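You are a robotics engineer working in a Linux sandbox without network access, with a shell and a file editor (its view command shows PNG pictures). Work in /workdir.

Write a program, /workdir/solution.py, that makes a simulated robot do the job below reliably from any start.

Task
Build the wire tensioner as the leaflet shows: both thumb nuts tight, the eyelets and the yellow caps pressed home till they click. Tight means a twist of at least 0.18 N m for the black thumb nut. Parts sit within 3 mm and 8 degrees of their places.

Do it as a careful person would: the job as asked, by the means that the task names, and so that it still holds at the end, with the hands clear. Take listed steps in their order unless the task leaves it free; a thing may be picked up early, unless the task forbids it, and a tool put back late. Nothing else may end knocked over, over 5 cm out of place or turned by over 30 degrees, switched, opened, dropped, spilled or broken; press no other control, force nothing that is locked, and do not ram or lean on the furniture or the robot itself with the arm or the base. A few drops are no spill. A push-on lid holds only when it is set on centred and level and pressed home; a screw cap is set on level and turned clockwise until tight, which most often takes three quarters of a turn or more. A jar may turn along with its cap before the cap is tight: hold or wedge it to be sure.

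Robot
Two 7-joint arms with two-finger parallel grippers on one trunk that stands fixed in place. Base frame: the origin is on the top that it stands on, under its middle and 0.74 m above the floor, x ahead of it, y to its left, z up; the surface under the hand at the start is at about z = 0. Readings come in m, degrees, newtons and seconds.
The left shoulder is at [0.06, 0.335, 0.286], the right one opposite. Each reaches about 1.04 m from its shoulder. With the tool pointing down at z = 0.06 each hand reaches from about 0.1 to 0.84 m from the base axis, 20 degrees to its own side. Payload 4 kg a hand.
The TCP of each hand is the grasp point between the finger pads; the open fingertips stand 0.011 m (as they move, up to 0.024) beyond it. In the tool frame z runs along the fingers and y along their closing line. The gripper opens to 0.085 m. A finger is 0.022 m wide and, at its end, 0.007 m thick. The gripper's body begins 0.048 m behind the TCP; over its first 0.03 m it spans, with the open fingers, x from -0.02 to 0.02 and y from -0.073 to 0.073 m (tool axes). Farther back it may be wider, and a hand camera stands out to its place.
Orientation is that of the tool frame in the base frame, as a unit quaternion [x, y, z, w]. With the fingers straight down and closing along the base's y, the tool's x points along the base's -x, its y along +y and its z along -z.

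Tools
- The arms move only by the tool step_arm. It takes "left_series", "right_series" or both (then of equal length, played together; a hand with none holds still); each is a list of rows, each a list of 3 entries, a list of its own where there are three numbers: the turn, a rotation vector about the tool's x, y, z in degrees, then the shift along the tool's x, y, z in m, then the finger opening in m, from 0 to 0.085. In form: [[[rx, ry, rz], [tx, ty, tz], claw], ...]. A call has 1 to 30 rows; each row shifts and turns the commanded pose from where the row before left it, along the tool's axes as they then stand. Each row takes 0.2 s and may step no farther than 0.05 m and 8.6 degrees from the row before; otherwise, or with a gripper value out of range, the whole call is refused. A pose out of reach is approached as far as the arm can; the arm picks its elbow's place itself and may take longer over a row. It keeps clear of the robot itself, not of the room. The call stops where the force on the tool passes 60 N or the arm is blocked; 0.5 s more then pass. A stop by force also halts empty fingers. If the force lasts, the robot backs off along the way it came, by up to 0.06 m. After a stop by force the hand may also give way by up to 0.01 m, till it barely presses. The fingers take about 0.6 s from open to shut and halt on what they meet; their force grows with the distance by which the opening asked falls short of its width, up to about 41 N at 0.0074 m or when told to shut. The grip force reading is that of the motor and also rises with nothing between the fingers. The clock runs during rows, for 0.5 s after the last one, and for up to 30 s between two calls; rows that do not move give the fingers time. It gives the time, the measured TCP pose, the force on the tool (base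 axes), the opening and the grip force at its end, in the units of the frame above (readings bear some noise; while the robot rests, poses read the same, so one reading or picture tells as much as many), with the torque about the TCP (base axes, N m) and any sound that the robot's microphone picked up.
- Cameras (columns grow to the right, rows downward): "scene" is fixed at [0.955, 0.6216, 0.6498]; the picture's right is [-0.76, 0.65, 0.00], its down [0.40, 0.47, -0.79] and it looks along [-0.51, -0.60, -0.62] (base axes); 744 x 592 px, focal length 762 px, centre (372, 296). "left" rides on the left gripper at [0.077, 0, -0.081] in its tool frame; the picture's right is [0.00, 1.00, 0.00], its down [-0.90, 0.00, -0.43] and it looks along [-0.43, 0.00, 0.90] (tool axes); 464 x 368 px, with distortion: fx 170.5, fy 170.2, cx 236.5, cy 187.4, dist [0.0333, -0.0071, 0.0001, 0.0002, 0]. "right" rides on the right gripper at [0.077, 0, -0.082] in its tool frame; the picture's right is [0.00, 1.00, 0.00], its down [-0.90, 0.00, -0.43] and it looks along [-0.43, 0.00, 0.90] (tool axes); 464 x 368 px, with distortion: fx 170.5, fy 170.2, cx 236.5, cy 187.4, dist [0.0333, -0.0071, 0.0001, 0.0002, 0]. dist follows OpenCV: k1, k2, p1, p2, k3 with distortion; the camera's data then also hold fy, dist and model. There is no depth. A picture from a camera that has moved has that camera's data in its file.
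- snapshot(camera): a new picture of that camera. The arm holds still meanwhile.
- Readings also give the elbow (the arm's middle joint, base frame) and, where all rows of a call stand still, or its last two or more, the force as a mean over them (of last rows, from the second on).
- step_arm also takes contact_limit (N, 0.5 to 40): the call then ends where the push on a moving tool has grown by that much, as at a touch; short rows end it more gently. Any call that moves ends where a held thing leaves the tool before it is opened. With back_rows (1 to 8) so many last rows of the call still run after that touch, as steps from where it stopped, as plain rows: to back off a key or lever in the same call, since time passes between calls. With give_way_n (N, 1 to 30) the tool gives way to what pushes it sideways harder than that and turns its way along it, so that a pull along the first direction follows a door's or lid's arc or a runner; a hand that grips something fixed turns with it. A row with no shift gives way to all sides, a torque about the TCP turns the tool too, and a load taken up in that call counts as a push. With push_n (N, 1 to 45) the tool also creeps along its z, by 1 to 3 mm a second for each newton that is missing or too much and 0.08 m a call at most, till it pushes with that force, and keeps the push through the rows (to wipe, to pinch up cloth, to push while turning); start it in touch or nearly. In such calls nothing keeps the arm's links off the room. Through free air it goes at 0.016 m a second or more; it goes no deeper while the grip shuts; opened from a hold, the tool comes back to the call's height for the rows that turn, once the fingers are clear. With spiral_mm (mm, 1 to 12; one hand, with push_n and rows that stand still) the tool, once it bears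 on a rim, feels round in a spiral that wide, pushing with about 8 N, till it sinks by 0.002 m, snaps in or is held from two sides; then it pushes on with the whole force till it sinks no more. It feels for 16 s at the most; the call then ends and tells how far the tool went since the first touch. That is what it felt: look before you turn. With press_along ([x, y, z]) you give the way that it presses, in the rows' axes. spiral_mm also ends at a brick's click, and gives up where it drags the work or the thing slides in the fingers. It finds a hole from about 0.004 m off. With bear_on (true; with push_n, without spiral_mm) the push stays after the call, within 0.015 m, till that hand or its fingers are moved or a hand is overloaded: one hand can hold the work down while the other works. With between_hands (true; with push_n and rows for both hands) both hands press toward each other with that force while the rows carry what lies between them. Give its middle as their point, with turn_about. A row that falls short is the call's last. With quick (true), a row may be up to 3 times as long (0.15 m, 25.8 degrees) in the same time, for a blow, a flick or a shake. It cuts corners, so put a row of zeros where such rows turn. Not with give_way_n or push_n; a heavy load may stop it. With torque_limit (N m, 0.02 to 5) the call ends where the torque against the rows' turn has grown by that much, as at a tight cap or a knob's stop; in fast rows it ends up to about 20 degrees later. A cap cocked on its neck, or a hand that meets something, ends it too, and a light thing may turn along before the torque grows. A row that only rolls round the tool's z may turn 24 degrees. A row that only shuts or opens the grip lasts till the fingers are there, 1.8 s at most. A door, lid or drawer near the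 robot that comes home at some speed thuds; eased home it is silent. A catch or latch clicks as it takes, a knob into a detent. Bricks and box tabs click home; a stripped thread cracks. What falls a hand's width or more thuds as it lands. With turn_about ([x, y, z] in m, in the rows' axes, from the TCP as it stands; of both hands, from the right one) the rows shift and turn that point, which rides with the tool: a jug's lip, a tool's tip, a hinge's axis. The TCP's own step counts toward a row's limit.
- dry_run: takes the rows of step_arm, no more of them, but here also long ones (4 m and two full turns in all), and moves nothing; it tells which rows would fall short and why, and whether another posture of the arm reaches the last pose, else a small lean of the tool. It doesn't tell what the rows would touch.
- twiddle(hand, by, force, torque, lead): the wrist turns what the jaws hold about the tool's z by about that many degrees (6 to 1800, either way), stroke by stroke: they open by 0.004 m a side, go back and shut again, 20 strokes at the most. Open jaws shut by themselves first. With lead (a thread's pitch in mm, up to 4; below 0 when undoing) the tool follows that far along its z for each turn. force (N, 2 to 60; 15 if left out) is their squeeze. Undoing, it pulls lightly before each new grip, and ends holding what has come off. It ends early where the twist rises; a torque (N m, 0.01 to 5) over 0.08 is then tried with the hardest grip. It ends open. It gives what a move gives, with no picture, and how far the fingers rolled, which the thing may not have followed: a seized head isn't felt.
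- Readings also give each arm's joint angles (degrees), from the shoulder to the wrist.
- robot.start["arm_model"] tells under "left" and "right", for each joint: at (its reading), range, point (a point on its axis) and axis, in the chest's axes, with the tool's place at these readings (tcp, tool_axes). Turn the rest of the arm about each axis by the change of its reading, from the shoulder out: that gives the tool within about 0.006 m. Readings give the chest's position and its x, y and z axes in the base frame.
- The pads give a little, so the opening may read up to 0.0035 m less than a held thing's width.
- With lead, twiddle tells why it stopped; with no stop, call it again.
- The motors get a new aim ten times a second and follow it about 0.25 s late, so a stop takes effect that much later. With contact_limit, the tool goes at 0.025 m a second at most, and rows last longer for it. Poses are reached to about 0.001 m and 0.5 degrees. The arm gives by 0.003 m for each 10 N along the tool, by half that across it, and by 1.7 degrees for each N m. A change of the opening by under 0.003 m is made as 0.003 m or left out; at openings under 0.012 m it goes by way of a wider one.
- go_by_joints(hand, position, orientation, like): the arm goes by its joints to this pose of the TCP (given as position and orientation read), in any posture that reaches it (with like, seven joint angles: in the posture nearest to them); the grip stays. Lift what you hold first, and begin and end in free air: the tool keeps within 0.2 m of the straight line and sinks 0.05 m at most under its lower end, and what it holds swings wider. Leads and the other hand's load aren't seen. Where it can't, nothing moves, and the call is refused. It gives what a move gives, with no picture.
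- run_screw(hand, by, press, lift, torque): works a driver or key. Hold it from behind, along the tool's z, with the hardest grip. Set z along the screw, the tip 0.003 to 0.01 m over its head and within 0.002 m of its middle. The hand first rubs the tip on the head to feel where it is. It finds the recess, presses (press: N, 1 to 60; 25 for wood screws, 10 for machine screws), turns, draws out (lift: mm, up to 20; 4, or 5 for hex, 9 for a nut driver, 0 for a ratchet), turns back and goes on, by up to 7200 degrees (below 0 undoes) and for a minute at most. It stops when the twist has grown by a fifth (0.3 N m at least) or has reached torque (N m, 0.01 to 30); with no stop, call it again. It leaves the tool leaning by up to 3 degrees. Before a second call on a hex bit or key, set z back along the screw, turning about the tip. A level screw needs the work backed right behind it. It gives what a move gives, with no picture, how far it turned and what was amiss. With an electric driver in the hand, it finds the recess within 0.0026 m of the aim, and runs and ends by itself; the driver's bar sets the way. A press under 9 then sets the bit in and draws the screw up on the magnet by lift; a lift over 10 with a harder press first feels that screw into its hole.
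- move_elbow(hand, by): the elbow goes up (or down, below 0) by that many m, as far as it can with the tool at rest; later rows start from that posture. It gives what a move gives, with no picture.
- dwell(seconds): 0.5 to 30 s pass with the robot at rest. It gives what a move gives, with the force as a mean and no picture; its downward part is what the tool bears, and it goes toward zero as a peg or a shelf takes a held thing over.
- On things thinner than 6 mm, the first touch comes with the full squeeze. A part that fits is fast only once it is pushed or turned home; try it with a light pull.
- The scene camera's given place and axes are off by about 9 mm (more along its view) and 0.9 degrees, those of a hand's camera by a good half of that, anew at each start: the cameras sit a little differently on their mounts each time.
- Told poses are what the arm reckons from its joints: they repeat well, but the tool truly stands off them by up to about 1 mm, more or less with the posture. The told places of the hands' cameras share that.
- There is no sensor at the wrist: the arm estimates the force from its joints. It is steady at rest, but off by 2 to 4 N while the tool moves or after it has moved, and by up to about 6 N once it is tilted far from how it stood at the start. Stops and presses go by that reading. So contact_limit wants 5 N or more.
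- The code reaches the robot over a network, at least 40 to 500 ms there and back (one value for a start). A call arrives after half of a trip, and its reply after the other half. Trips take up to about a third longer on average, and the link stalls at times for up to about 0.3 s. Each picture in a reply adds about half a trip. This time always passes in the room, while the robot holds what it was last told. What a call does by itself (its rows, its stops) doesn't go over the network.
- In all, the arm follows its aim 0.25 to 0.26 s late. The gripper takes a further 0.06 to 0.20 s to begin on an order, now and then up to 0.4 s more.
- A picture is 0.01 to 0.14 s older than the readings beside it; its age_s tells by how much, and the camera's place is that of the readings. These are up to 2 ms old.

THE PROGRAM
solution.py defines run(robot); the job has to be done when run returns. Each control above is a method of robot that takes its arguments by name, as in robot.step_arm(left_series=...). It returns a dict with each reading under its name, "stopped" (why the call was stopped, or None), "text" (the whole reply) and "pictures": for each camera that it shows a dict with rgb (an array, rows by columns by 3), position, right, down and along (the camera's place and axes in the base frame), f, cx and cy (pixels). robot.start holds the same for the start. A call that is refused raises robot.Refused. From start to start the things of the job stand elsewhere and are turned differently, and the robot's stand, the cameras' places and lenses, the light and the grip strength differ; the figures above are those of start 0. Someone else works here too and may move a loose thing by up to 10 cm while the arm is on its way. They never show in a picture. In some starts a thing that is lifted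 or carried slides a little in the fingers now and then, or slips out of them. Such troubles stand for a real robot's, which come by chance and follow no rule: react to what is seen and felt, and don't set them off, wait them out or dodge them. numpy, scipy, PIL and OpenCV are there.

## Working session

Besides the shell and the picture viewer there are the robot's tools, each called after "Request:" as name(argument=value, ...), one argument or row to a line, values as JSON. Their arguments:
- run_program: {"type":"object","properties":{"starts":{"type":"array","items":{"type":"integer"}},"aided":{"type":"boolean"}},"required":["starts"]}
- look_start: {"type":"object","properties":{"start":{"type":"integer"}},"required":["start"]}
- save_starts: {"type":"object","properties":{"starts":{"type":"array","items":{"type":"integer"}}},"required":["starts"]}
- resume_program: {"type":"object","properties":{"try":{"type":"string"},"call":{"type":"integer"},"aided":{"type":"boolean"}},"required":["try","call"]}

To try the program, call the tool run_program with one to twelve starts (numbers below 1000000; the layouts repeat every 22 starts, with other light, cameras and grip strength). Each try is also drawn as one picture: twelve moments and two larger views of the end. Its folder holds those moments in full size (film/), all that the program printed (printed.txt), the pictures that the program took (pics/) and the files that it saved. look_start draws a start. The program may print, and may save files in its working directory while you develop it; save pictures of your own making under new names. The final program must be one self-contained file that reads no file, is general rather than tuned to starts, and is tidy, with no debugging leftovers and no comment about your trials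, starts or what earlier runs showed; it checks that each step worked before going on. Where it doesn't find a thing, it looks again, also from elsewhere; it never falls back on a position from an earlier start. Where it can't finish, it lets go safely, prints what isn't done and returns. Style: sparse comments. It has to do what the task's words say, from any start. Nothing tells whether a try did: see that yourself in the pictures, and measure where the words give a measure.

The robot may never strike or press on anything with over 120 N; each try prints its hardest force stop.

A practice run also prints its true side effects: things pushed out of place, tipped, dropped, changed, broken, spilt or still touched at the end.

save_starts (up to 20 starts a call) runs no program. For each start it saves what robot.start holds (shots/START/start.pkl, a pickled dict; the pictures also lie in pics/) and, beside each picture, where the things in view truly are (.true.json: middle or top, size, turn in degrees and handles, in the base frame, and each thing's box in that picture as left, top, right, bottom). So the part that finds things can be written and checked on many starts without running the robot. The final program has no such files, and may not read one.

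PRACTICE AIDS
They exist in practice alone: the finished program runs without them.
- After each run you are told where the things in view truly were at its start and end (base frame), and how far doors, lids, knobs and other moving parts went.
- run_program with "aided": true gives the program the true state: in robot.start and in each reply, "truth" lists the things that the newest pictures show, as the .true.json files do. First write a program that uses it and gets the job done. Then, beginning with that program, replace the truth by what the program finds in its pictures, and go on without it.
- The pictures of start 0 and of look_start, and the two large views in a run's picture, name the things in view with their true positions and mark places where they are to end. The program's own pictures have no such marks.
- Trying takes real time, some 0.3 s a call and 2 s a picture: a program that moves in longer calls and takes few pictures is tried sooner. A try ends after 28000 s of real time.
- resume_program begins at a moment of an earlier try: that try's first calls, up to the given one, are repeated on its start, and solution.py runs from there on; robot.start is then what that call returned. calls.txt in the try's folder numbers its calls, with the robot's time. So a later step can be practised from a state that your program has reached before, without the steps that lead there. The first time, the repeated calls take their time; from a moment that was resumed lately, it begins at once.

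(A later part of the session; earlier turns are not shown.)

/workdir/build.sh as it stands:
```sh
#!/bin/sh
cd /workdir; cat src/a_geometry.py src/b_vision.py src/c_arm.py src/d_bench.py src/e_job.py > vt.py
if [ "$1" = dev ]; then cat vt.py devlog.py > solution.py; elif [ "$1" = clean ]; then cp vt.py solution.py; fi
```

```bash
cd /workdir; diff -ru src_041 src | head -600
```

```text
diff -ru src_041/a_geometry.py src/a_geometry.py
--- src_041/a_geometry.py	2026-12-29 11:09:08.490158166 +0000
+++ src/a_geometry.py	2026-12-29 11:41:57.435301234 +0000
@@ -3,7 +3,7 @@
 from contextlib import suppress
 from copy import copy
 from dataclasses import dataclass, field, replace
-from itertools import chain as concatenated, product
+from itertools import chain as concatenated, islice, product
 
 import cv2
 import numpy as np
@@ -188,6 +188,14 @@
     return grips(1, floor=top) + leaning
 
 
+def fingertips():
+    """Tool poses, upright or leaning any way, with the lowest edge of the shut fingertips at the origin."""
+    tilts, rolls = np.transpose([(tilt, 0) for tilt in (0, -20, 20, -35, 35, -45)] + [(0, roll) for roll in (-30, 30)])
+    heading, lean = grid(np.arange(0, 360, 15), range(len(tilts)))
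+    hands = tool_frame(0, 0, 0, heading, tilts[lean]) @ frame(roll=rolls[lean])
+    return hands @ frame(*(np.sign(hands[:, 2, :2].round(3)) * (10 * MM, 6 * MM)).T, -tip_length(0))
+
+
 def righting_grips(kind, pose):
     """Grips on a part that lies askew. Turning the hand about their closing line stands it up, or nearly;
     where that can't be done at once, it is first put down on its side in a free place."""
diff -ru src_041/b_vision.py src/b_vision.py
--- src_041/b_vision.py	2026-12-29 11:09:08.490333486 +0000
+++ src/b_vision.py	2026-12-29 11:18:41.673470158 +0000
@@ -59,7 +59,9 @@
         for prism in prisms:
             top = rim(prism, LIGHT)[:, :3]
             pixels = self.project(carry(pose, np.vstack([top, top - (0, 0, prism[6] - prism[5])])))
-            cv2.fillConvexPoly(shape, cv2.convexHull(pixels.round().astype(np.int32)), 1)
+            pixels = pixels[pixels[:, 0] > -1e4]
+            if len(pixels):
+                cv2.fillConvexPoly(shape, cv2.convexHull(pixels.round().astype(np.int32)), 1)
         return shape > 0
 
     def margin(self, kind, pose):
diff -ru src_041/d_bench.py src/d_bench.py
--- src_041/d_bench.py	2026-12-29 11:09:08.489983805 +0000
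+++ src/d_bench.py	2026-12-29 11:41:57.435813584 +0000
@@ -2,10 +2,11 @@
 # ---------------------------------------------------------------- what is known of the table
 
 ARM_BASES = np.array([(.06, .335), (.06, -.335)])
-ROBOT = [(frame(), [cylinder(0, 0, 48, 0, 110), block(-22, 0, 176, 60, 82, 108)], 6 * MM),
+ROBOT = [(frame(), [cylinder(0, 0, 50, 0, 110), block(-22, 0, 176, 60, 82, 108)], 6 * MM),
          (frame(-.015, 0, .1, pitch=-15.7), [cylinder(0, 0, 26, 0, 650)], 15 * MM),
          (frame(), [cylinder(*base / MM, 47, 0, 300) for base in ARM_BASES], 12 * MM)]
 BEHIND = [(frame(), [block(-660, 0, 1000, 3000, -100, 120)], 0)]
+SLACKS = (0., 2 * MM, 4 * MM, 6 * MM)
 
 
 class Bench:
@@ -24,17 +25,18 @@
         base = self.plate @ self.lever if step.on_lever else self.plate
         return base @ (self.lever if step.kind == 'lever' else step.seat)
 
-    def fixtures(self):
+    def fixtures(self, slack=0.):
         """The robot's own body, the room behind it, the leaflet and the wall at its back."""
+        robot = [(pose, prisms, max(margin - slack, 6 * MM)) for pose, prisms, margin in ROBOT] + BEHIND
         if self.leaflet is None:
-            return ROBOT + BEHIND
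+            return robot
         face = self.leaflet @ frame(pitch=-LEAFLET_SLOPE)
         wall = frame(yaw=90 * round(yaw_of(self.leaflet) / 90))
         back = wall[:2, 0]
         wall = wall @ frame(max(self.leaflet[:2, 3] @ back + LEAFLET_DEPTH * MM, (ARM_BASES @ back).max() + .11))
-        return ROBOT + BEHIND + [
-            (face, [block(LEAFLET_FACE / 2, 0, LEAFLET_FACE, LEAFLET_WIDTH, -5, 0)], 12 * MM - self.slack),
-            (self.leaflet, [block(LEAFLET_DEPTH / 2, 0, LEAFLET_DEPTH, LEAFLET_WIDTH, 0, 4)], 8 * MM - self.slack),
+        return robot + [
+            (face, [block(LEAFLET_FACE / 2, 0, LEAFLET_FACE, LEAFLET_WIDTH, -5, 0)], 12 * MM - slack),
+            (self.leaflet, [block(LEAFLET_DEPTH / 2, 0, LEAFLET_DEPTH, LEAFLET_WIDTH, 0, 4)], 8 * MM - slack),
             (wall, [block(1000, 0, 2000, 6000, -100, 3000)], 10 * MM)]
 
     def solids(self, without=None):
@@ -43,7 +45,7 @@
                   for thing in self.things if thing is not without]
         if self.plate is not None:
             solids += [(self.plate, PLATE, .5 * MM)] + self.built()
-        return solids + self.fixtures()
+        return solids + self.fixtures(self.slack)
 
     def built(self):
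         return [(self.seat(step), KINDS[step.kind].prisms, 0) for step in self.fitted]
@@ -59,7 +61,8 @@
         """Whether a sighting is neither of the plate's own, nor of the robot's, nor of a held or fitted part."""
         expected = (self.sought and thing.colour == KINDS[self.sought].colour
                     or thing.kind and any(old.kind and old.covers(thing) for old in self.things))
-        if distance_to(self.fixtures(), thing.pose[:3, 3]) < 0 or thing.is_raised and not expected:
+        fixtures = self.fixtures(SLACKS[-1] if expected else 0.)
+        if distance_to(fixtures, thing.pose[:3, 3]) < 0 or thing.is_raised and not expected:
             return False
         ray = np.linspace(raised(thing.pose, thing.prisms[0][6] / 2)[:3, 3], view.eye, 120)
         parts = ([(KINDS[name], pose, .2 * KINDS[name].length * MM) for name, pose in held]
@@ -73,7 +76,7 @@
         known = [thing for thing in self.things if thing.askew or self.sought and thing.kind and thing.checked]
         cut = [thing.solid for thing in known]
         if self.sought:
-            cut += [(self.plate, PLATE[1:] + LABELS, 0)] + self.built()
+            cut += [(self.plate, PLATE[1:] + LABELS, 0)] + self.built() + ROBOT
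         things = sight(view, self.ground_at, cut)
         if self.sought:
             touching = [new for new in seek(view, self.sought, self.ground_at)
@@ -132,6 +135,20 @@
         apart = thing.felt or distance_to(self.solids(thing)[:-len(self.fixtures())], feet).min() > 0
         return apart and thing.support > .55 and not thing.askew
 
+    def strokes(self, thing):
+        """Ways to slide a part toward the open, on its top and then from behind: the places where the fingertips
+        may begin, the likeliest first, and how they go from there."""
+        body = carry(thing.pose, corners(KINDS[thing.kind].body))
+        top, foot = (np.r_[thing.middle[:2], z] for z in (body[:, 2].max(), self.ground_at(thing.middle) + 3 * MM))
+        ways = frame(yaw=np.arange(0, 360, 15))[:, :3, 0]
+        room = distance_to(self.solids(), top - (0, 0, 3 * MM) + np.linspace(0, 40 * MM, 5)[:, None, None] * ways)
+        gains = room.mean(0) - room[0]
+        best = ways[gains.argmax()]
+        yield True, top + np.outer([0, 2.5 * MM, 5 * MM], best), 25 * MM * best
+        for i in np.argsort(-gains)[:(gains > 0).sum()]:
+            behind = foot + (((body - foot) @ ways[i]).min() - 14 * MM) * ways[i]
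+            yield False, behind + np.outer([0, 4, -4, 8, -8], np.cross(ways[i], (0, 0, MM))), 50 * MM * ways[i]
+
     def free_spots(self, radius):
         """Places seen bare, with that much room, between things that are known to stand on the table."""
         cells = self.cells[self.bare]
diff -ru src_041/e_job.py src/e_job.py
--- src_041/e_job.py	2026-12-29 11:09:08.490276896 +0000
+++ src/e_job.py	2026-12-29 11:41:57.436422945 +0000
@@ -192,18 +192,22 @@
             raise
 
     def rise(self, arm):
-        """Straight up, till the hand is above everything on the table."""
+        """Straight up, till the hand is above everything on the table; backward where the robot's body bars that."""
         hand = arm.hand()
         short = .07 - (carry(arm.pose, hand[:, :3])[:, 2] - hand[:, 3]).min()
-        if short > 5 * MM:
-            arm.move(raised(arm.pose, short))
+        try:
+            if short > 5 * MM:
+                arm.move(raised(arm.pose, short))
+        except Retry:
+            if arm.stopped or arm.has_lost_load():
+                raise
+            arm.move(arm.pose @ frame(z=-50 * MM))
 
 
 # ---------------------------------------------------------------- the job
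 
 # At first these parts only settle a little into their place: by at least this much more than beside it.
 SHALLOW = {'pad': .7 * MM, 'nut': 1.3 * MM, 'eyelet': MM}
-SLACKS = (0., 2 * MM, 4 * MM, 6 * MM)
 
 
 @dataclass
@@ -466,32 +470,45 @@
             self.plate_moved = True
         raise Retry(f'found no {step.kind} that can be taken and fitted')
 
+    def drags(self, thing):
+        """The easiest arm and tool pose for each stroke on a part that can be done."""
+        bench, hands = self.bench, fingertips()
+        for bench.slack in (SLACKS[0], SLACKS[-1]):
+            for on_top, places, way in bench.strokes(thing):
+                touch = np.concatenate([frame(*place) @ hands for place in places])
+                above = np.stack([approach(touch)[0], raised(touch, 25 * MM), raised(touch, 3 * MM * on_top)])
+                along = np.stack([frame(*share * way) @ touch for share in (0, .25, .5, .75, 1)])
+                dislike = 15 * norm(touch[:, 2, :2], axis=1) + np.arange(len(touch)) // len(hands) / 2
+                efforts = np.array([self.pilot.effort(arm, above, 0., thing) + dislike for arm in self.arms])
+                for arm, effort in zip(self.arms, efforts):
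+                    able = np.isfinite(effort)
+                    if able.any():
+                        effort[able] += self.pilot.effort(arm, along[:, able], 0.) / 2
+                if np.isfinite(efforts.min()):
+                    i, j = np.unravel_index(efforts.argmin(), efforts.shape)
+                    yield self.arms[i], touch[j], frame(*way), on_top
+
     def drag(self, thing):
-        """Slides a part that is hemmed in toward the open, under the shut fingertips."""
-        bench, pilot = self.bench, self.pilot
-        bench.things.remove(thing)
+        """Slides a part that is hemmed in toward the open with the shut fingertips, each time by another stroke."""
+        self.bench.things.remove(thing)
         self.miss(thing.pose)
-        top = np.r_[thing.middle[:2], carry(thing.pose, corners(KINDS[thing.kind].body))[:, 2].max()]
-        ways = 25 * MM * frame(yaw=np.arange(0, 360, 15))[:, :3, 0]
-        lanes = top - (0, 0, 3 * MM) + np.linspace(.4, 1.6, 4)[:, None, None] * ways
-        way = ways[distance_to(bench.solids(), lanes).sum(0).argmax()]
-        heading, share = grid(np.arange(0, 360, 15), [0, .1, .2])
-        touch = np.concatenate([frame(*(top + share[:, None] * way).T, heading) @ push.pose for push in pushes(0)])
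-        stages = np.stack([raised(touch, 25 * MM), touch, frame(*way) @ touch])
-        dislike = np.concatenate([push.penalty + 3 * share for push in pushes(0)])
-        efforts = np.array([pilot.effort(arm, stages, 0.) + dislike for arm in self.arms])
-        if np.isinf(efforts.min()):
+        options = list(islice(self.drags(thing), 1 + (self.balks - 1) // 3 % 3))
+        if not options:
             raise Retry(f'the {thing.kind} is out of reach')
-        i, j = np.unravel_index(efforts.argmin(), efforts.shape)
-        arm = self.arms[i]
+        arm, touch, shift, on_top = options[-1]
         arm.claw = 0
-        pilot.travel(arm, *stages[:2, j])
+        self.pilot.travel(arm, approach(touch)[0])
+        self.pilot.travel(arm, raised(touch, 25 * MM), touch)
         for _ in range(2):
-            arm.feel(raised(touch[j], -8 * MM))
-        pressing = raised(arm.aim, -2 * MM)
-        arm.play([pressing] + line(pressing, frame(*way) @ pressing, 4 * MM))
-        arm.move(raised(arm.pose, .06))
-        bench.things.append(replace(thing, pose=frame(*way) @ thing.pose, checked=False, askew=False, doubt=0))
+            arm.feel(raised(touch, -8 * MM * on_top))
+        if on_top:
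+            pressing = raised(arm.aim, -2 * MM)
+            arm.play([pressing] + line(pressing, shift @ pressing, 4 * MM))
+        else:
+            arm.feel(shift @ arm.aim)
+        self.bench.things.append(replace(thing, pose=shift @ thing.pose, checked=False, askew=False, doubt=0))
+        arm.aim = arm.pose
+        arm.move(approach(arm.pose)[0])
 
     def balk(self, arm, pose, reason):
         self.pilot.shunned.append((arm.side, pose))
```

```bash
cd /workdir; ./build.sh; cat vt.py devlog.py x9.py > solution.py; python -c "import solution"; cat devlog.py
```

```text
# ---- development log
import sys, time, functools, os, pickle, traceback
_log = open('log.txt','w',buffering=1)
_state = {'t': 0, 'n': 0, 't0': time.time(), 'views': [], 'truth': None}
_print = print
def L(*a): _print(f"[{_state['n']} {_state['t']:.0f}s]", *a, file=_log)
def print(*a): L('!!', *a); _log is sys.stdout or _print(f"[{_state['t']:.0f}]", *a)
def P(T): return f"({T[0,3]*1e3:.1f},{T[1,3]*1e3:.1f},{T[2,3]*1e3:.1f} y{yaw_of(T):.1f})"
def TP(T): return f"({T[0,3]*1e3:.0f},{T[1,3]*1e3:.0f},{T[2,3]*1e3:.0f} h{yaw_of(T):.0f} t{np.degrees(np.arcsin(T[2,0])):.0f})"
def wrap(cls, name, before=None, after=None):
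    f = getattr(cls, name)
    @functools.wraps(f)
    def g(*a, **k):
        if before: before(*a, **k)
        r = f(*a, **k)
        if after: after(r, *a, **k)
        return r
    setattr(cls, name, g)
def _call(r, arm, control, **k):
    _state['t'] = r['time']; _state['n'] += 1
    if r.get('truth'): _state['truth'] = r['truth']
    extra = [x[:150] for x in r['text'].split('\n') if x and not (control == 'move_elbow' and 'reach' in x) and not x.startswith(('left_', 'right_', 'time', 'chest', 'left joints', 'right joints'))]
    _press.append((arm.pose[2, 3], arm.force[2]))
    extra = [x for x in extra if 'changed by as much' not in x and 'so far' not in x]
    if extra or control != 'step_arm' or abs(arm.force[2]) > 40:
        L('   ', control, {a: b for a, b in k.items() if a in ('contact_limit', 'push_n', 'by')}, P(arm.pose), 'F', r[arm.side + '_ft_force'], 'op', arm.opening, 'q', np.degrees(arm.joints).round().astype(int).tolist() if control != 'step_arm' or any('reach' in e for e in extra) else '', [e.replace('the force on the tool changed by as much as was asked', 'TOUCH').split('; the comm')[0] for e in extra])
wrap(Arm, 'call', after=_call)
wrap(Arm, 'allows', after=lambda r, arm, poses: r or L('    dry run refused', TP(poses[-1]), arm.robot.dry_run(**{arm.side + '_series': arm.rows(poses[::-(len(poses) // 31 + 1)][::-1])})['text'][:260]))
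wrap(Pilot, 'fly', after=lambda r, s, arm, *a: L('  flew', arm.side, TP(arm.pose), np.degrees(arm.joints).round().astype(int).tolist()))
wrap(Builder, 'attempt', before=lambda s, step: L('STEP', step.name, 'real', round(time.time() - _state['t0'])))
wrap(Builder, 'choose_pick', after=lambda p, s, step: L('  pick', p.arm.side, p.thing.kind, P(p.thing.pose), TP(p.pose), 'direct' if p.direct else 'aside', f'e{p.effort:.1f} s{p.thing.support:.2f} w{p.thing.whiteness:.2f}'))
wrap(Builder, 'take', after=lambda r, s, p: L('  took', P(p.thing.pose), f's{p.thing.support:.2f} op {p.arm.opening*1e3:.1f}', 'in hand', ((p.arm.load.pose - inv(p.grip.pose))[:3, 3] * 1e3).round(1)))
_dabs = []
wrap(Arm, 'dab', after=lambda r, arm, place: _dabs.append(f"{(arm.pose - _state['seated'])[0,3]*1e3:.1f},{(arm.pose - _state['seated'])[1,3]*1e3:.1f}:{r*1e3:.1f}/{arm.force[2]:.0f}"))
wrap(Arm, 'search', after=lambda r, arm, *a: (L('    search', r, ' '.join(_dabs)), _dabs.clear()))
wrap(Builder, 'thread_on', before=lambda s, arm, step, seated: _state.update(seated=seated), after=lambda r, s, arm, step, seated: L('    threaded', r, ((arm.pose - seated)[:3, 3] * 1e3).round(1), 'rest', step.rest * 1e3, 'entry', round(step.entry * 1e3, 1)))
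wrap(Arm, 'feel', after=lambda r, arm, goal: L('    feel', 'touch' if arm.stopped else 'free', ((arm.pose - goal)[:3, 3] * 1e3).round(1), 'F', arm.force[2]))
_press = []
wrap(Arm, 'press', before=lambda arm, *a: _press.clear(), after=lambda r, arm, force, floor: L('    press', force, arm.clicked, ' '.join(f'{(z - floor) * 1e3:.1f}/{f:.0f}' for z, f in _press)))
def _height(s, step, view):
    seat = s.bench.seat(step); pose, support = fit([view], KINDS[step.kind].outline, seat, (2, 1.5), (2,), any_tone=True)
    return f'{(pose - seat)[2, 3] * 1e3:.1f}({support:.2f})'
wrap(Builder, 'shows_on_seat', after=lambda r, s, step, v: L('    height', _height(s, step, v) + ('' if r else '!')))
wrap(Builder, 'follow_plate', after=lambda r, s, arm: L('    plate', P(s.bench.plate), _true_plate(), 'uncovered', (r.ground & arm.load.pixels).sum() if arm.load else '', 'lever', P(inv(LEVER_SEAT) @ s.bench.lever) if s.bench.lever is not LEVER_SEAT else ''))
wrap(Builder, 'locate_plate', after=lambda r, s, arm, *a, **k: L('  located', len(r), P(s.bench.plate), (arm.mount[:3] * 1e3).round(1), np.degrees(arm.mount[3:]).round(2)))
wrap(Builder, 'get_bearings', after=lambda r, s: L('BEARINGS', s.bench.leaflet is not None and P(s.bench.leaflet), '; '.join(f'{t.kind or t.colour} {t.pose[0,3]*1e3:.0f},{t.pose[1,3]*1e3:.0f}' for t in s.bench.things)))
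wrap(Builder, 'set_aside', after=lambda r, s, arm, step: L('  aside', TP(arm.pose)))
wrap(Arm, 'let_go', before=lambda arm: L('    let go, part at', P(arm.pose @ arm.load.pose)))

wrap(Builder, 'examine', after=lambda r, s, t, name: L('  examined', name, '->', t.kind, P(t.pose), 'askew' if t.askew else '', f'tilt {np.degrees(np.arccos(t.pose[2, 2].clip(-1, 1))):.0f} doubt {t.doubt}', [(x['name'][-8:], x['centre'], x['tilt']) for x in _state['truth'] or () if norm(t.middle - x['centre']) < .03]))
wrap(Builder, 'search', before=lambda s, name, known: L('  search for', name, known))
def _true_plate(): return [(t['centre'][:2], t['yaw']) for t in _state['truth'] or () if 'plate' in t['name']]
def _view(arm):
    r = arm.robot.snapshot(camera=arm.side); _state['n'] += 1; _state['truth'] = r.get('truth')
    if _log is not sys.stdout:
        p = dict(r['pictures'][arm.side]); p['rgb'] = cv2.imencode('.png', p['rgb'])[1]
        with open('views.pkl', 'ab') as f: pickle.dump(dict(n=_state['n'], side=arm.side, picture=p, mount=arm.mount, pose=arm.pose, load=arm.load and (arm.load.kind, arm.load.pose), truth=r.get('truth'), where=[s.name for s in traceback.extract_stack()[-12:] if s.name != 'g']), f)
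    return View(r['pictures'][arm.side], arm.mount)
Arm.view = _view
wrap(Builder, 'scene', after=lambda r, s: _state.update(n=_state['n'] + 1))
_drags = Builder.drags
def _logged(s, t):
    for x in _drags(s, t):
        L('  stroke', x[0].side, 'top' if x[3] else 'behind', TP(x[1]), f'r{np.degrees(np.arcsin(x[1][2, 1])):.0f}', (x[2][:2, 3] * 1e3).round(), 'slack', s.bench.slack); yield x
Builder.drags = _logged
```

Request:
resume_program(
  try="043_start196",
  call=157,
  aided=true,
)

```text
start 196: the program ran to its end; ended at 1162 s after 616 calls; force stops 0; side effects: none; picture: runs/045_start196/film.png
truly, at the start (base frame, m): tensioner plate middle [0.45, -0.055, 0.029], turned 0.0 degrees; steel pressure disc middle [0.228, -0.14, 0.004], turned 66.0 degrees; white wiper pad middle [0.443, -0.234, 0.005], turned -29.0 degrees; white wiper pad middle [0.41, 0.099, 0.005], turned -2.0 degrees; steel pressure disc middle [0.332, 0.17, 0.004], turned 14.0 degrees; tension wheel middle [0.206, 0.021, 0.008], turned 131.0 degrees; orange dancer arm middle [0.67, -0.067, 0.016], turned -80.0 degrees; pink guide pulley middle [0.799, -0.22, 0.006], turned -7.0 degrees; pink guide pulley middle [0.831, -0.045, 0.006], turned 43.0 degrees; black thumb nut middle [0.334, 0.06, 0.008], turned 151.0 degrees; black thumb nut middle [0.399, 0.165, 0.008], turned 102.0 degrees; yellow retaining cap middle [0.605, 0.15, 0.007], turned 46.0 degrees; yellow retaining cap middle [0.684, 0.146, 0.007], turned 18.0 degrees; yellow retaining cap middle [0.485, 0.154, 0.007], turned 34.0 degrees; red wire eyelet middle [0.641, -0.209, 0.007], turned 153.0 degrees; red wire eyelet middle [0.732, -0.008, 0.007], turned 173.0 degrees
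truly, at the end (base frame, m): tensioner plate middle [0.45, -0.055, 0.029], turned 0.0 degrees; steel pressure disc middle [0.228, -0.14, 0.004], turned 66.0 degrees; white wiper pad middle [0.443, -0.234, 0.005], turned -29.0 degrees; white wiper pad middle [0.41, 0.099, 0.005], turned -2.0 degrees; steel pressure disc middle [0.332, 0.17, 0.004], turned 14.0 degrees; tension wheel middle [0.206, 0.021, 0.008], turned 131.0 degrees; orange dancer arm middle [0.67, -0.067, 0.016], turned -80.0 degrees; pink guide pulley middle [0.799, -0.22, 0.006], turned -7.0 degrees; pink guide pulley middle [0.831, -0.045, 0.006], turned 43.0 degrees; black thumb nut middle [0.334, 0.06, 0.008], turned 151.0 degrees; black thumb nut middle [0.399, 0.165, 0.008], turned 102.0 degrees; yellow retaining cap middle [0.605, 0.15, 0.007], turned 46.0 degrees; yellow retaining cap middle [0.684, 0.146, 0.007], turned 18.0 degrees; yellow retaining cap middle [0.485, 0.154, 0.007], turned 34.0 degrees; red wire eyelet middle [0.037, 0.044, 0.011], turned 13.0 degrees; red wire eyelet middle [0.318, -0.09, 0.023], turned 0.0 degrees
[358] found no eyelet that can be taken and fitted
[417] the fingers missed the eyelet
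[435] the eyelet is out of reach
[552] found no eyelet that can be taken and fitted
[608] the fingers missed the eyelet
[626] the eyelet is out of reach
[648] found no eyelet that can be taken and fitted
[690] found no eyelet that can be taken and fitted
[728] the eyelet is out of reach
[768] found no eyelet that can be taken and fitted
[808] found no eyelet that can be taken and fitted
[846] the eyelet is out of reach
[869] found no eyelet that can be taken and fitted
[909] found no eyelet that can be taken and fitted
[967] the eyelet is out of reach
[993] found no eyelet that can be taken and fitted
[1032] found no eyelet that can be taken and fitted
[1071] the eyelet is out of reach
[1110] found no eyelet that can be taken and fitted
[1149] found no eyelet that can be taken and fitted
[1149] False
```

```bash
cd /workdir; cut -c1-260 runs/045_start196/log.txt | head -150
```

```text
[2 211s]   flew right (270,-586,252 h-50 t-0) [-8, 8, 49, 111, -6, 64, 9]
[3 216s]   flew left (476,-51,167 h-150 t-0) [32, 43, -19, 72, 14, 68, 98]
[5 219s]   flew left (447,-36,169 h-90 t-0) [41, 37, -4, 80, 2, 63, 45]
[7 222s]   flew left (417,-60,169 h-15 t0) [56, 37, 14, 82, -10, 63, -25]
[10 226s]     move_elbow {'by': 0.2} (386.0,-130.8,148.4 y44.9) F [0.3, -1.8, -0.8] op 0.0853 q [75, 48, 21, 69, 4, 71, -106] []
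[10 226s]   flew left (386,-131,148 h45 t20) [75, 48, 21, 69, 4, 71, -106]
[11 226s]   located 4 (449.1,-55.7,0.0 y0.1) [ 0.4 -0.8  8.7] [-0.22 -0.06 -0.11]
[12 232s]   flew left (386,393,329 h10 t-0) [7, 3, 19, 100, -1, 78, 2]
[13 240s]   flew right (477,-72,171 h150 t-0) [25, 32, -11, 90, 7, 58, 113]
[15 243s]   flew right (442,-87,170 h75 t0) [38, 28, 8, 98, -5, 55, 47]
[17 246s]   flew right (417,-55,168 h0 t0) [56, 29, 27, 99, -15, 56, -23]
[20 250s]     move_elbow {'by': 0.2} (386.7,6.5,148.7 y-45.2) F [1.2, 0.4, -0.1] op 0.0353 q [75, 36, 27, 95, 5, 55, -101] []
[20 250s]   flew right (387,6,149 h-45 t20) [75, 36, 27, 95, 5, 55, -101]
[21 250s]   located 4 (451.4,-55.1,0.0 y0.1) [-1.4 -3.8  1.9] [ 0.03  0.02 -0.23]
[22 254s]   flew left (391,336,331 h0 t-0) [12, 3, 14, 99, -1, 78, 2]
[23 258s]   flew right (678,-108,261 h20 t25) [19, 33, -1, 76, 0, 47, 0]
[26 265s]   flew right (208,-595,260 h-60 t-15) [-38, 14, 29, 102, -5, 80, 8]
[29 271s]   flew right (131,79,260 h80 t25) [43, 4, -38, 119, 5, 33, -5]
[31 277s]   flew right (453,-477,259 h-20 t25) [-11, 3, 10, 119, -2, 33, 3]
[33 281s]   flew right (108,-40,258 h80 t-15) [51, 16, -37, 103, 8, 80, -11]
[35 286s]   flew right (268,-588,249 h-50 t-0) [-31, 7, 24, 111, -3, 63, 5]
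[36 289s]   flew left (721,334,261 h-0 t25) [7, 33, 13, 75, -11, 48, 8]
[38 295s]   flew left (154,-197,258 h-80 t25) [72, 18, -11, 100, 7, 37, -6]
[40 299s]   flew left (-33,-195,260 h-100 t25) [86, 18, -18, 100, 11, 38, -9]
[43 305s]   flew left (392,335,330 h-0 t-0) [19, 3, 21, 99, -1, 78, 3]
[45 311s]   flew right (717,-334,261 h-0 t25) [0, 33, 2, 75, -2, 48, 2]
[47 314s]   flew right (718,-335,260 h0 t0) [0, 55, 3, 27, -3, 98, 1]
[50 322s]   flew right (151,198,261 h80 t25) [63, 19, -23, 99, 14, 39, -12]
[52 328s]   flew right (564,90,261 h40 t25) [35, 33, -8, 76, 7, 47, -4]
[54 333s]   flew right (338,-438,261 h-20 t25) [-6, -16, 12, 134, 6, 37, -6]
[58 341s]     move_elbow {'by': 0.2} (-36.2,196.8,260.5 y100.1) F [-1.1, 0.5, -0.9] op 0.0353 q [82, 20, -24, 99, 15, 39, -13] []
[58 341s]   flew right (-36,197,260 h100 t25) [82, 20, -24, 99, 15, 39, -13]
[62 352s]   flew right (270,-587,250 h-50 t-0) [-15, 8, 41, 111, -6, 63, 8]
[63 355s]   flew left (567,151,260 h-20 t25) [31, 18, 15, 100, -9, 38, 9]
[65 358s]   flew left (568,151,259 h-20 t-0) [28, 34, 15, 70, -8, 78, 7]
[66 358s] BEARINGS (529.3,247.4,0.0 y92.7) pulley 830,-45; cap 682,145; cap 604,149; pulley 800,-221; lever 670,-68; cap 486,153; nut 400,164; pad 410,99; disc 332,168; nut 336,60; pad 445,-235; wheel 207,21; disc 227,-141; eyelet 30,58; plain 545,79; yellow 2
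[66 358s] STEP eyelet in the OUT slot real 240
[66 358s] !! found no eyelet that can be taken and fitted
[66 358s] STEP eyelet in the OUT slot real 241
[67 363s]   flew left (479,-40,169 h-150 t-0) [32, 42, -17, 74, 13, 66, 100]
[69 367s]   flew left (402,32,219 h-59 t20) [33, 14, -2, 112, -13, 36, 34]
[71 370s]   flew left (419,-55,169 h-0 t0) [57, 37, 18, 82, -11, 63, -38]
[74 374s]     move_elbow {'by': 0.2} (388.8,-117.4,147.8 y44.7) F [0.7, -1.0, -2.2] op 0.0853 q [74, 46, 20, 72, 5, 69, -106] []
[74 374s]   flew left (389,-117,148 h45 t20) [74, 46, 20, 72, 5, 69, -106]
[75 374s]   located 4 (449.4,-55.5,0.0 y0.1) [ 0.1 -0.8  8.6] [-0.21 -0.   -0.1 ]
[76 379s]   flew left (389,336,330 h0 t0) [14, 2, 16, 100, -1, 77, 2]
[77 386s]   flew right (6,190,67 h-30 t-0) [104, 44, 14, 89, -13, 48, -116]
[81 397s]     move_elbow {'by': 0.2} (-11.5,148.6,66.9 y-150.0) F [-0.6, 0.9, -1.8] op 0.0353 q [85, 42, -21, 97, 20, 44, 94] []
[81 397s]   flew right (-12,149,67 h-150 t0) [85, 42, -21, 97, 20, 44, 94]
[83 402s]   flew right (139,-2,66 h-150 t-0) [64, 30, -17, 125, 18, 28, 115]
[84 402s]   examined eyelet -> eyelet (37.9,55.1,7.8 y-36.6) askew tilt 61 doubt 0 []
[84 402s]   pick right eyelet (37.9,55.1,7.8 y-36.6) (43,63,25 h53 t-39) aside e3.7 s1.00 w0.61
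[85 410s]   flew right (59,84,96 h53 t-39) [86, 54, 14, 76, -23, 90, -13]
[87 412s]   flew right (43,62,49 h52 t-39) [88, 56, 14, 83, -25, 82, -11]
[88 414s]     feel free [-0.4  0.5  0.5] F -1.3
[90 417s] !! the fingers missed the eyelet
[90 417s] STEP eyelet in the OUT slot real 288
[93 422s]     move_elbow {'by': 0.2} (11.7,146.4,70.7 y0.3) F [-0.4, -0.1, -0.9] op 0.0533 q [106, 40, 16, 99, -15, 44, -82] []
[93 422s]   flew right (12,146,71 h0 t0) [106, 40, 16, 99, -15, 44, -82]
[96 431s]     move_elbow {'by': 0.2} (5.6,144.7,70.5 y-150.5) F [-0.8, -0.5, -2.6] op 0.0533 q [84, 41, -19, 98, 18, 44, 97] []
[96 431s]   flew right (6,145,70 h-150 t-0) [84, 41, -19, 98, 18, 44, 97]
[98 435s]   flew right (156,-5,71 h-150 t0) [60, 29, -18, 124, 18, 29, 119]
[99 435s]   examined eyelet -> eyelet (41.4,47.9,10.0 y-67.6) askew tilt 90 doubt 1 []
[99 435s] !! the eyelet is out of reach
[99 435s] STEP eyelet in the OUT slot real 307
[100 442s]   search for eyelet 0
[101 447s]   flew right (131,79,261 h80 t-15) [88, 28, 12, 81, -5, 87, 5]
[103 451s]   flew right (98,124,66 h150 t0) [80, 38, -7, 103, 6, 40, 60]
[105 454s]   flew right (174,-25,106 h90 t0) [77, 21, 10, 126, -6, 33, 28]
[107 458s]   flew right (109,-88,105 h-180 t-0) [66, 15, -15, 138, 9, 28, 92]
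[108 458s]   examined eyelet -> None (31.7,47.4,0.0 y-60.9)  tilt 0 doubt 0 []
[109 463s]   flew right (110,-38,260 h80 t-15) [81, 13, 2, 103, 0, 79, 0]
[111 466s]   flew right (104,119,66 h150 t0) [76, 38, -13, 103, 12, 40, 56]
[113 469s]   flew right (178,-31,105 h90 t0) [71, 21, 4, 126, -3, 33, 24]
[115 474s]   flew right (115,-94,106 h-180 t-0) [59, 15, -21, 139, 12, 28, 89]
[116 474s]   examined eyelet -> None (31.6,48.0,0.0 y-58.0)  tilt 0 doubt 0 []
[117 478s]   flew right (130,80,259 h80 t25) [70, 3, -11, 119, 2, 34, -2]
[119 480s]   flew right (151,197,260 h80 t0) [76, 33, -7, 70, 4, 77, -3]
[121 483s]   flew right (152,196,260 h80 t25) [74, 18, -8, 100, 4, 37, -4]
[123 490s]   flew right (269,-588,252 h-50 t0) [-8, 8, 49, 111, -7, 64, 10]
[125 496s]   flew left (155,-196,260 h-80 t25) [65, 19, -19, 100, 11, 38, -9]
[127 499s]   flew left (-34,-196,260 h-100 t25) [80, 20, -26, 100, 16, 39, -14]
[129 504s]   flew left (475,-14,260 h-40 t25) [36, 18, -4, 100, 2, 37, 0]
[131 506s]   flew left (474,-12,260 h-40 t0) [38, 33, -3, 70, 2, 77, -1]
[133 510s]   flew left (392,335,331 h-0 t-0) [9, 3, 11, 99, 0, 78, 2]
[135 513s]     move_elbow {'by': 0.2} (207.6,-593.7,260.5 y-60.1) F [-0.3, 0.7, -0.9] op 0.0533 q [-30, 15, 39, 103, -7, 80, 11] []
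[135 513s]   flew right (208,-594,260 h-60 t-15) [-30, 15, 39, 103, -7, 80, 11]
[137 516s]   flew right (478,-334,260 h0 t25) [8, 2, 9, 119, -1, 33, 2]
[139 519s]   flew right (564,-152,259 h20 t25) [19, 17, 0, 101, -1, 37, 1]
[141 522s]   flew right (562,91,260 h40 t25) [36, 33, -6, 76, 4, 46, -3]
[143 529s]   flew right (-36,198,260 h100 t25) [79, 20, -29, 99, 18, 40, -16]
[146 534s]     move_elbow {'by': 0.2} (105.8,119.2,65.3 y150.1) F [-1.0, -2.6, -1.4] op 0.0533 q [71, 39, -20, 104, 19, 40, 49] []
[146 534s]   flew right (106,119,65 h150 t0) [71, 39, -20, 104, 19, 40, 49]
[148 537s]   flew right (180,-32,105 h90 t0) [64, 21, -5, 126, 4, 33, 18]
[150 541s]   flew right (116,-95,106 h-180 t-0) [51, 16, -31, 138, 18, 29, 84]
[151 541s]   examined eyelet -> None (27.9,55.1,0.0 y117.8)  tilt 0 doubt 0 [('e eyelet', [0.035, 0.045, 0.011], 90)]
[152 548s]   flew right (339,-439,258 h-20 t-15) [2, 14, 29, 103, -5, 80, 9]
[154 552s]   flew right (379,-66,259 h40 t25) [37, 2, -3, 120, 0, 33, 1]
[155 552s] !! found no eyelet that can be taken and fitted
[155 552s] STEP eyelet in the OUT slot real 397
[156 558s]   flew right (477,-70,169 h150 t-0) [20, 34, -19, 89, 12, 60, 108]
[158 561s]   flew right (441,-86,170 h75 t0) [33, 28, 0, 98, 0, 55, 43]
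[160 564s]   flew right (417,-56,168 h0 t0) [51, 28, 20, 98, -11, 56, -27]
[163 569s]     move_elbow {'by': 0.2} (387.8,7.0,148.4 y-44.9) F [-0.1, 0.4, -1.9] op 0.0533 q [72, 35, 20, 95, 10, 56, -105] []
[163 569s]   flew right (388,7,148 h-45 t20) [72, 35, 20, 95, 10, 56, -105]
[164 569s]   located 4 (451.4,-55.0,0.0 y0.1) [-1.6 -3.8  1.9] [ 0.03  0.05 -0.24]
[165 573s]   flew right (16,194,65 h-30 t-0) [97, 44, 5, 89, -5, 47, -121]
[169 586s]     move_elbow {'by': 0.2} (-1.6,152.8,66.2 y-149.7) F [0.4, 0.7, -0.6] op 0.0533 q [93, 41, -6, 96, 6, 43, 108] []
[169 586s]   flew right (-2,153,66 h-150 t0) [93, 41, -6, 96, 6, 43, 108]
[171 590s]   flew right (150,2,66 h-150 t0) [72, 29, -3, 124, 4, 28, 132]
[172 590s]   examined eyelet -> eyelet (40.0,50.4,6.9 y-44.0) askew tilt 58 doubt 0 [('e eyelet', [0.035, 0.045, 0.011], 90)]
[172 590s]   pick right eyelet (40.0,50.4,6.9 y-44.0) (47,58,23 h46 t-42) aside e7.2 s1.00 w0.47
[175 601s]     move_elbow {'by': 0.2} (65.9,77.6,93.2 y45.7) F [2.2, -1.4, -1.4] op 0.0533 q [78, 54, 7, 78, -23, 88, -18] []
[175 601s]   flew right (66,78,93 h46 t-42) [78, 54, 7, 78, -23, 88, -18]
[177 602s]   flew right (47,58,48 h46 t-42) [79, 56, 6, 84, -24, 80, -16]
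[178 605s]     feel free [0.1 0.4 1. ] F 0.3
[180 608s] !! the fingers missed the eyelet
[180 608s] STEP eyelet in the OUT slot real 435
[183 613s]     move_elbow {'by': 0.2} (13.8,141.9,70.1 y0.1) F [0.0, -0.8, 0.2] op 0.0533 q [106, 39, 17, 100, -16, 43, -82] []
[183 613s]   flew right (14,142,70 h0 t-0) [106, 39, 17, 100, -16, 43, -82]
[186 622s]     move_elbow {'by': 0.2} (7.3,140.2,69.9 y-150.1) F [-1.0, -0.4, 1.1] op 0.0533 q [84, 41, -20, 99, 18, 44, 98] []
[186 622s]   flew right (7,140,70 h-150 t0) [84, 41, -20, 99, 18, 44, 98]
[188 626s]   flew right (136,-49,49 h-180 t20) [42, 36, -19, 127, -12, 30, 132]
[189 626s]   examined eyelet -> eyelet (44.9,45.8,10.2 y-77.0) askew tilt 89 doubt 1 [('e eyelet', [0.037, 0.044, 0.011], 90)]
[189 626s] !! the eyelet is out of reach
[189 626s] STEP eyelet in the OUT slot real 455
[190 633s]   search for eyelet 0
[191 637s]   flew right (130,79,260 h80 t-15) [87, 28, 11, 81, -4, 87, 4]
[193 641s]   flew right (102,123,66 h150 t-0) [80, 38, -7, 103, 7, 40, 59]
[195 644s]   flew right (178,-28,105 h90 t0) [75, 21, 9, 126, -6, 33, 29]
[197 648s]   flew right (113,-59,66 h180 t-0) [68, 25, -14, 136, 17, 21, 83]
[198 648s]   examined eyelet -> eyelet (44.8,45.4,9.2 y-80.5) askew tilt 83 doubt 0 [('e eyelet', [0.037, 0.044, 0.011], 90)]
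[198 648s] !! found no eyelet that can be taken and fitted
[198 648s] STEP eyelet in the OUT slot real 476
[200 657s]   flew right (480,-70,168 h150 t0) [26, 33, -8, 88, 5, 60, 114]
[202 660s]   flew right (443,-86,169 h75 t0) [40, 28, 11, 98, -6, 55, 48]
[205 664s]     move_elbow {'by': 0.2} (419.9,-55.2,168.4 y0.2) F [1.5, -0.7, -2.9] op 0.0533 q [48, 28, 16, 98, -9, 55, -28] []
[205 664s]   flew right (420,-55,168 h0 t0) [48, 28, 16, 98, -9, 55, -28]
[208 669s]     move_elbow {'by': 0.2} (390.1,7.0,147.4 y-45.0) F [0.2, -1.0, -0.5] op 0.0533 q [64, 34, 9, 94, 18, 57, -112] []
[208 669s]   flew right (390,7,147 h-45 t20) [64, 34, 9, 94, 18, 57, -112]
[209 669s]   located 4 (451.4,-55.1,0.0 y0.1) [-1.5 -3.8  1.9] [ 0.04  0.05 -0.23]
[209 669s]   search for eyelet 0
[210 674s]   flew right (207,-75,260 h60 t-0) [42, 2, -19, 114, 1, 64, -1]
[212 679s]   flew right (-31,127,67 h30 t0) [94, 39, -12, 101, 11, 41, -81]
[214 683s]   flew right (138,-14,105 h60 t-0) [60, 23, -20, 125, 14, 34, -30]
[217 690s]     move_elbow {'by': 0.2} (113.1,-86.3,104.8 y179.9) F [1.4, 0.6, -0.4] op 0.0533 q [49, 18, -35, 137, 22, 30, 78] []
[217 690s]   flew right (113,-86,105 h180 t-0) [49, 18, -35, 137, 22, 30, 78]
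[218 690s]   examined eyelet -> eyelet (44.7,45.7,10.4 y-75.4) askew tilt 89 doubt 0 [('e eyelet', [0.037, 0.044, 0.011], 90)]
[218 690s] !! found no eyelet that can be taken and fitted
[218 690s] STEP eyelet in the OUT slot real 512
```

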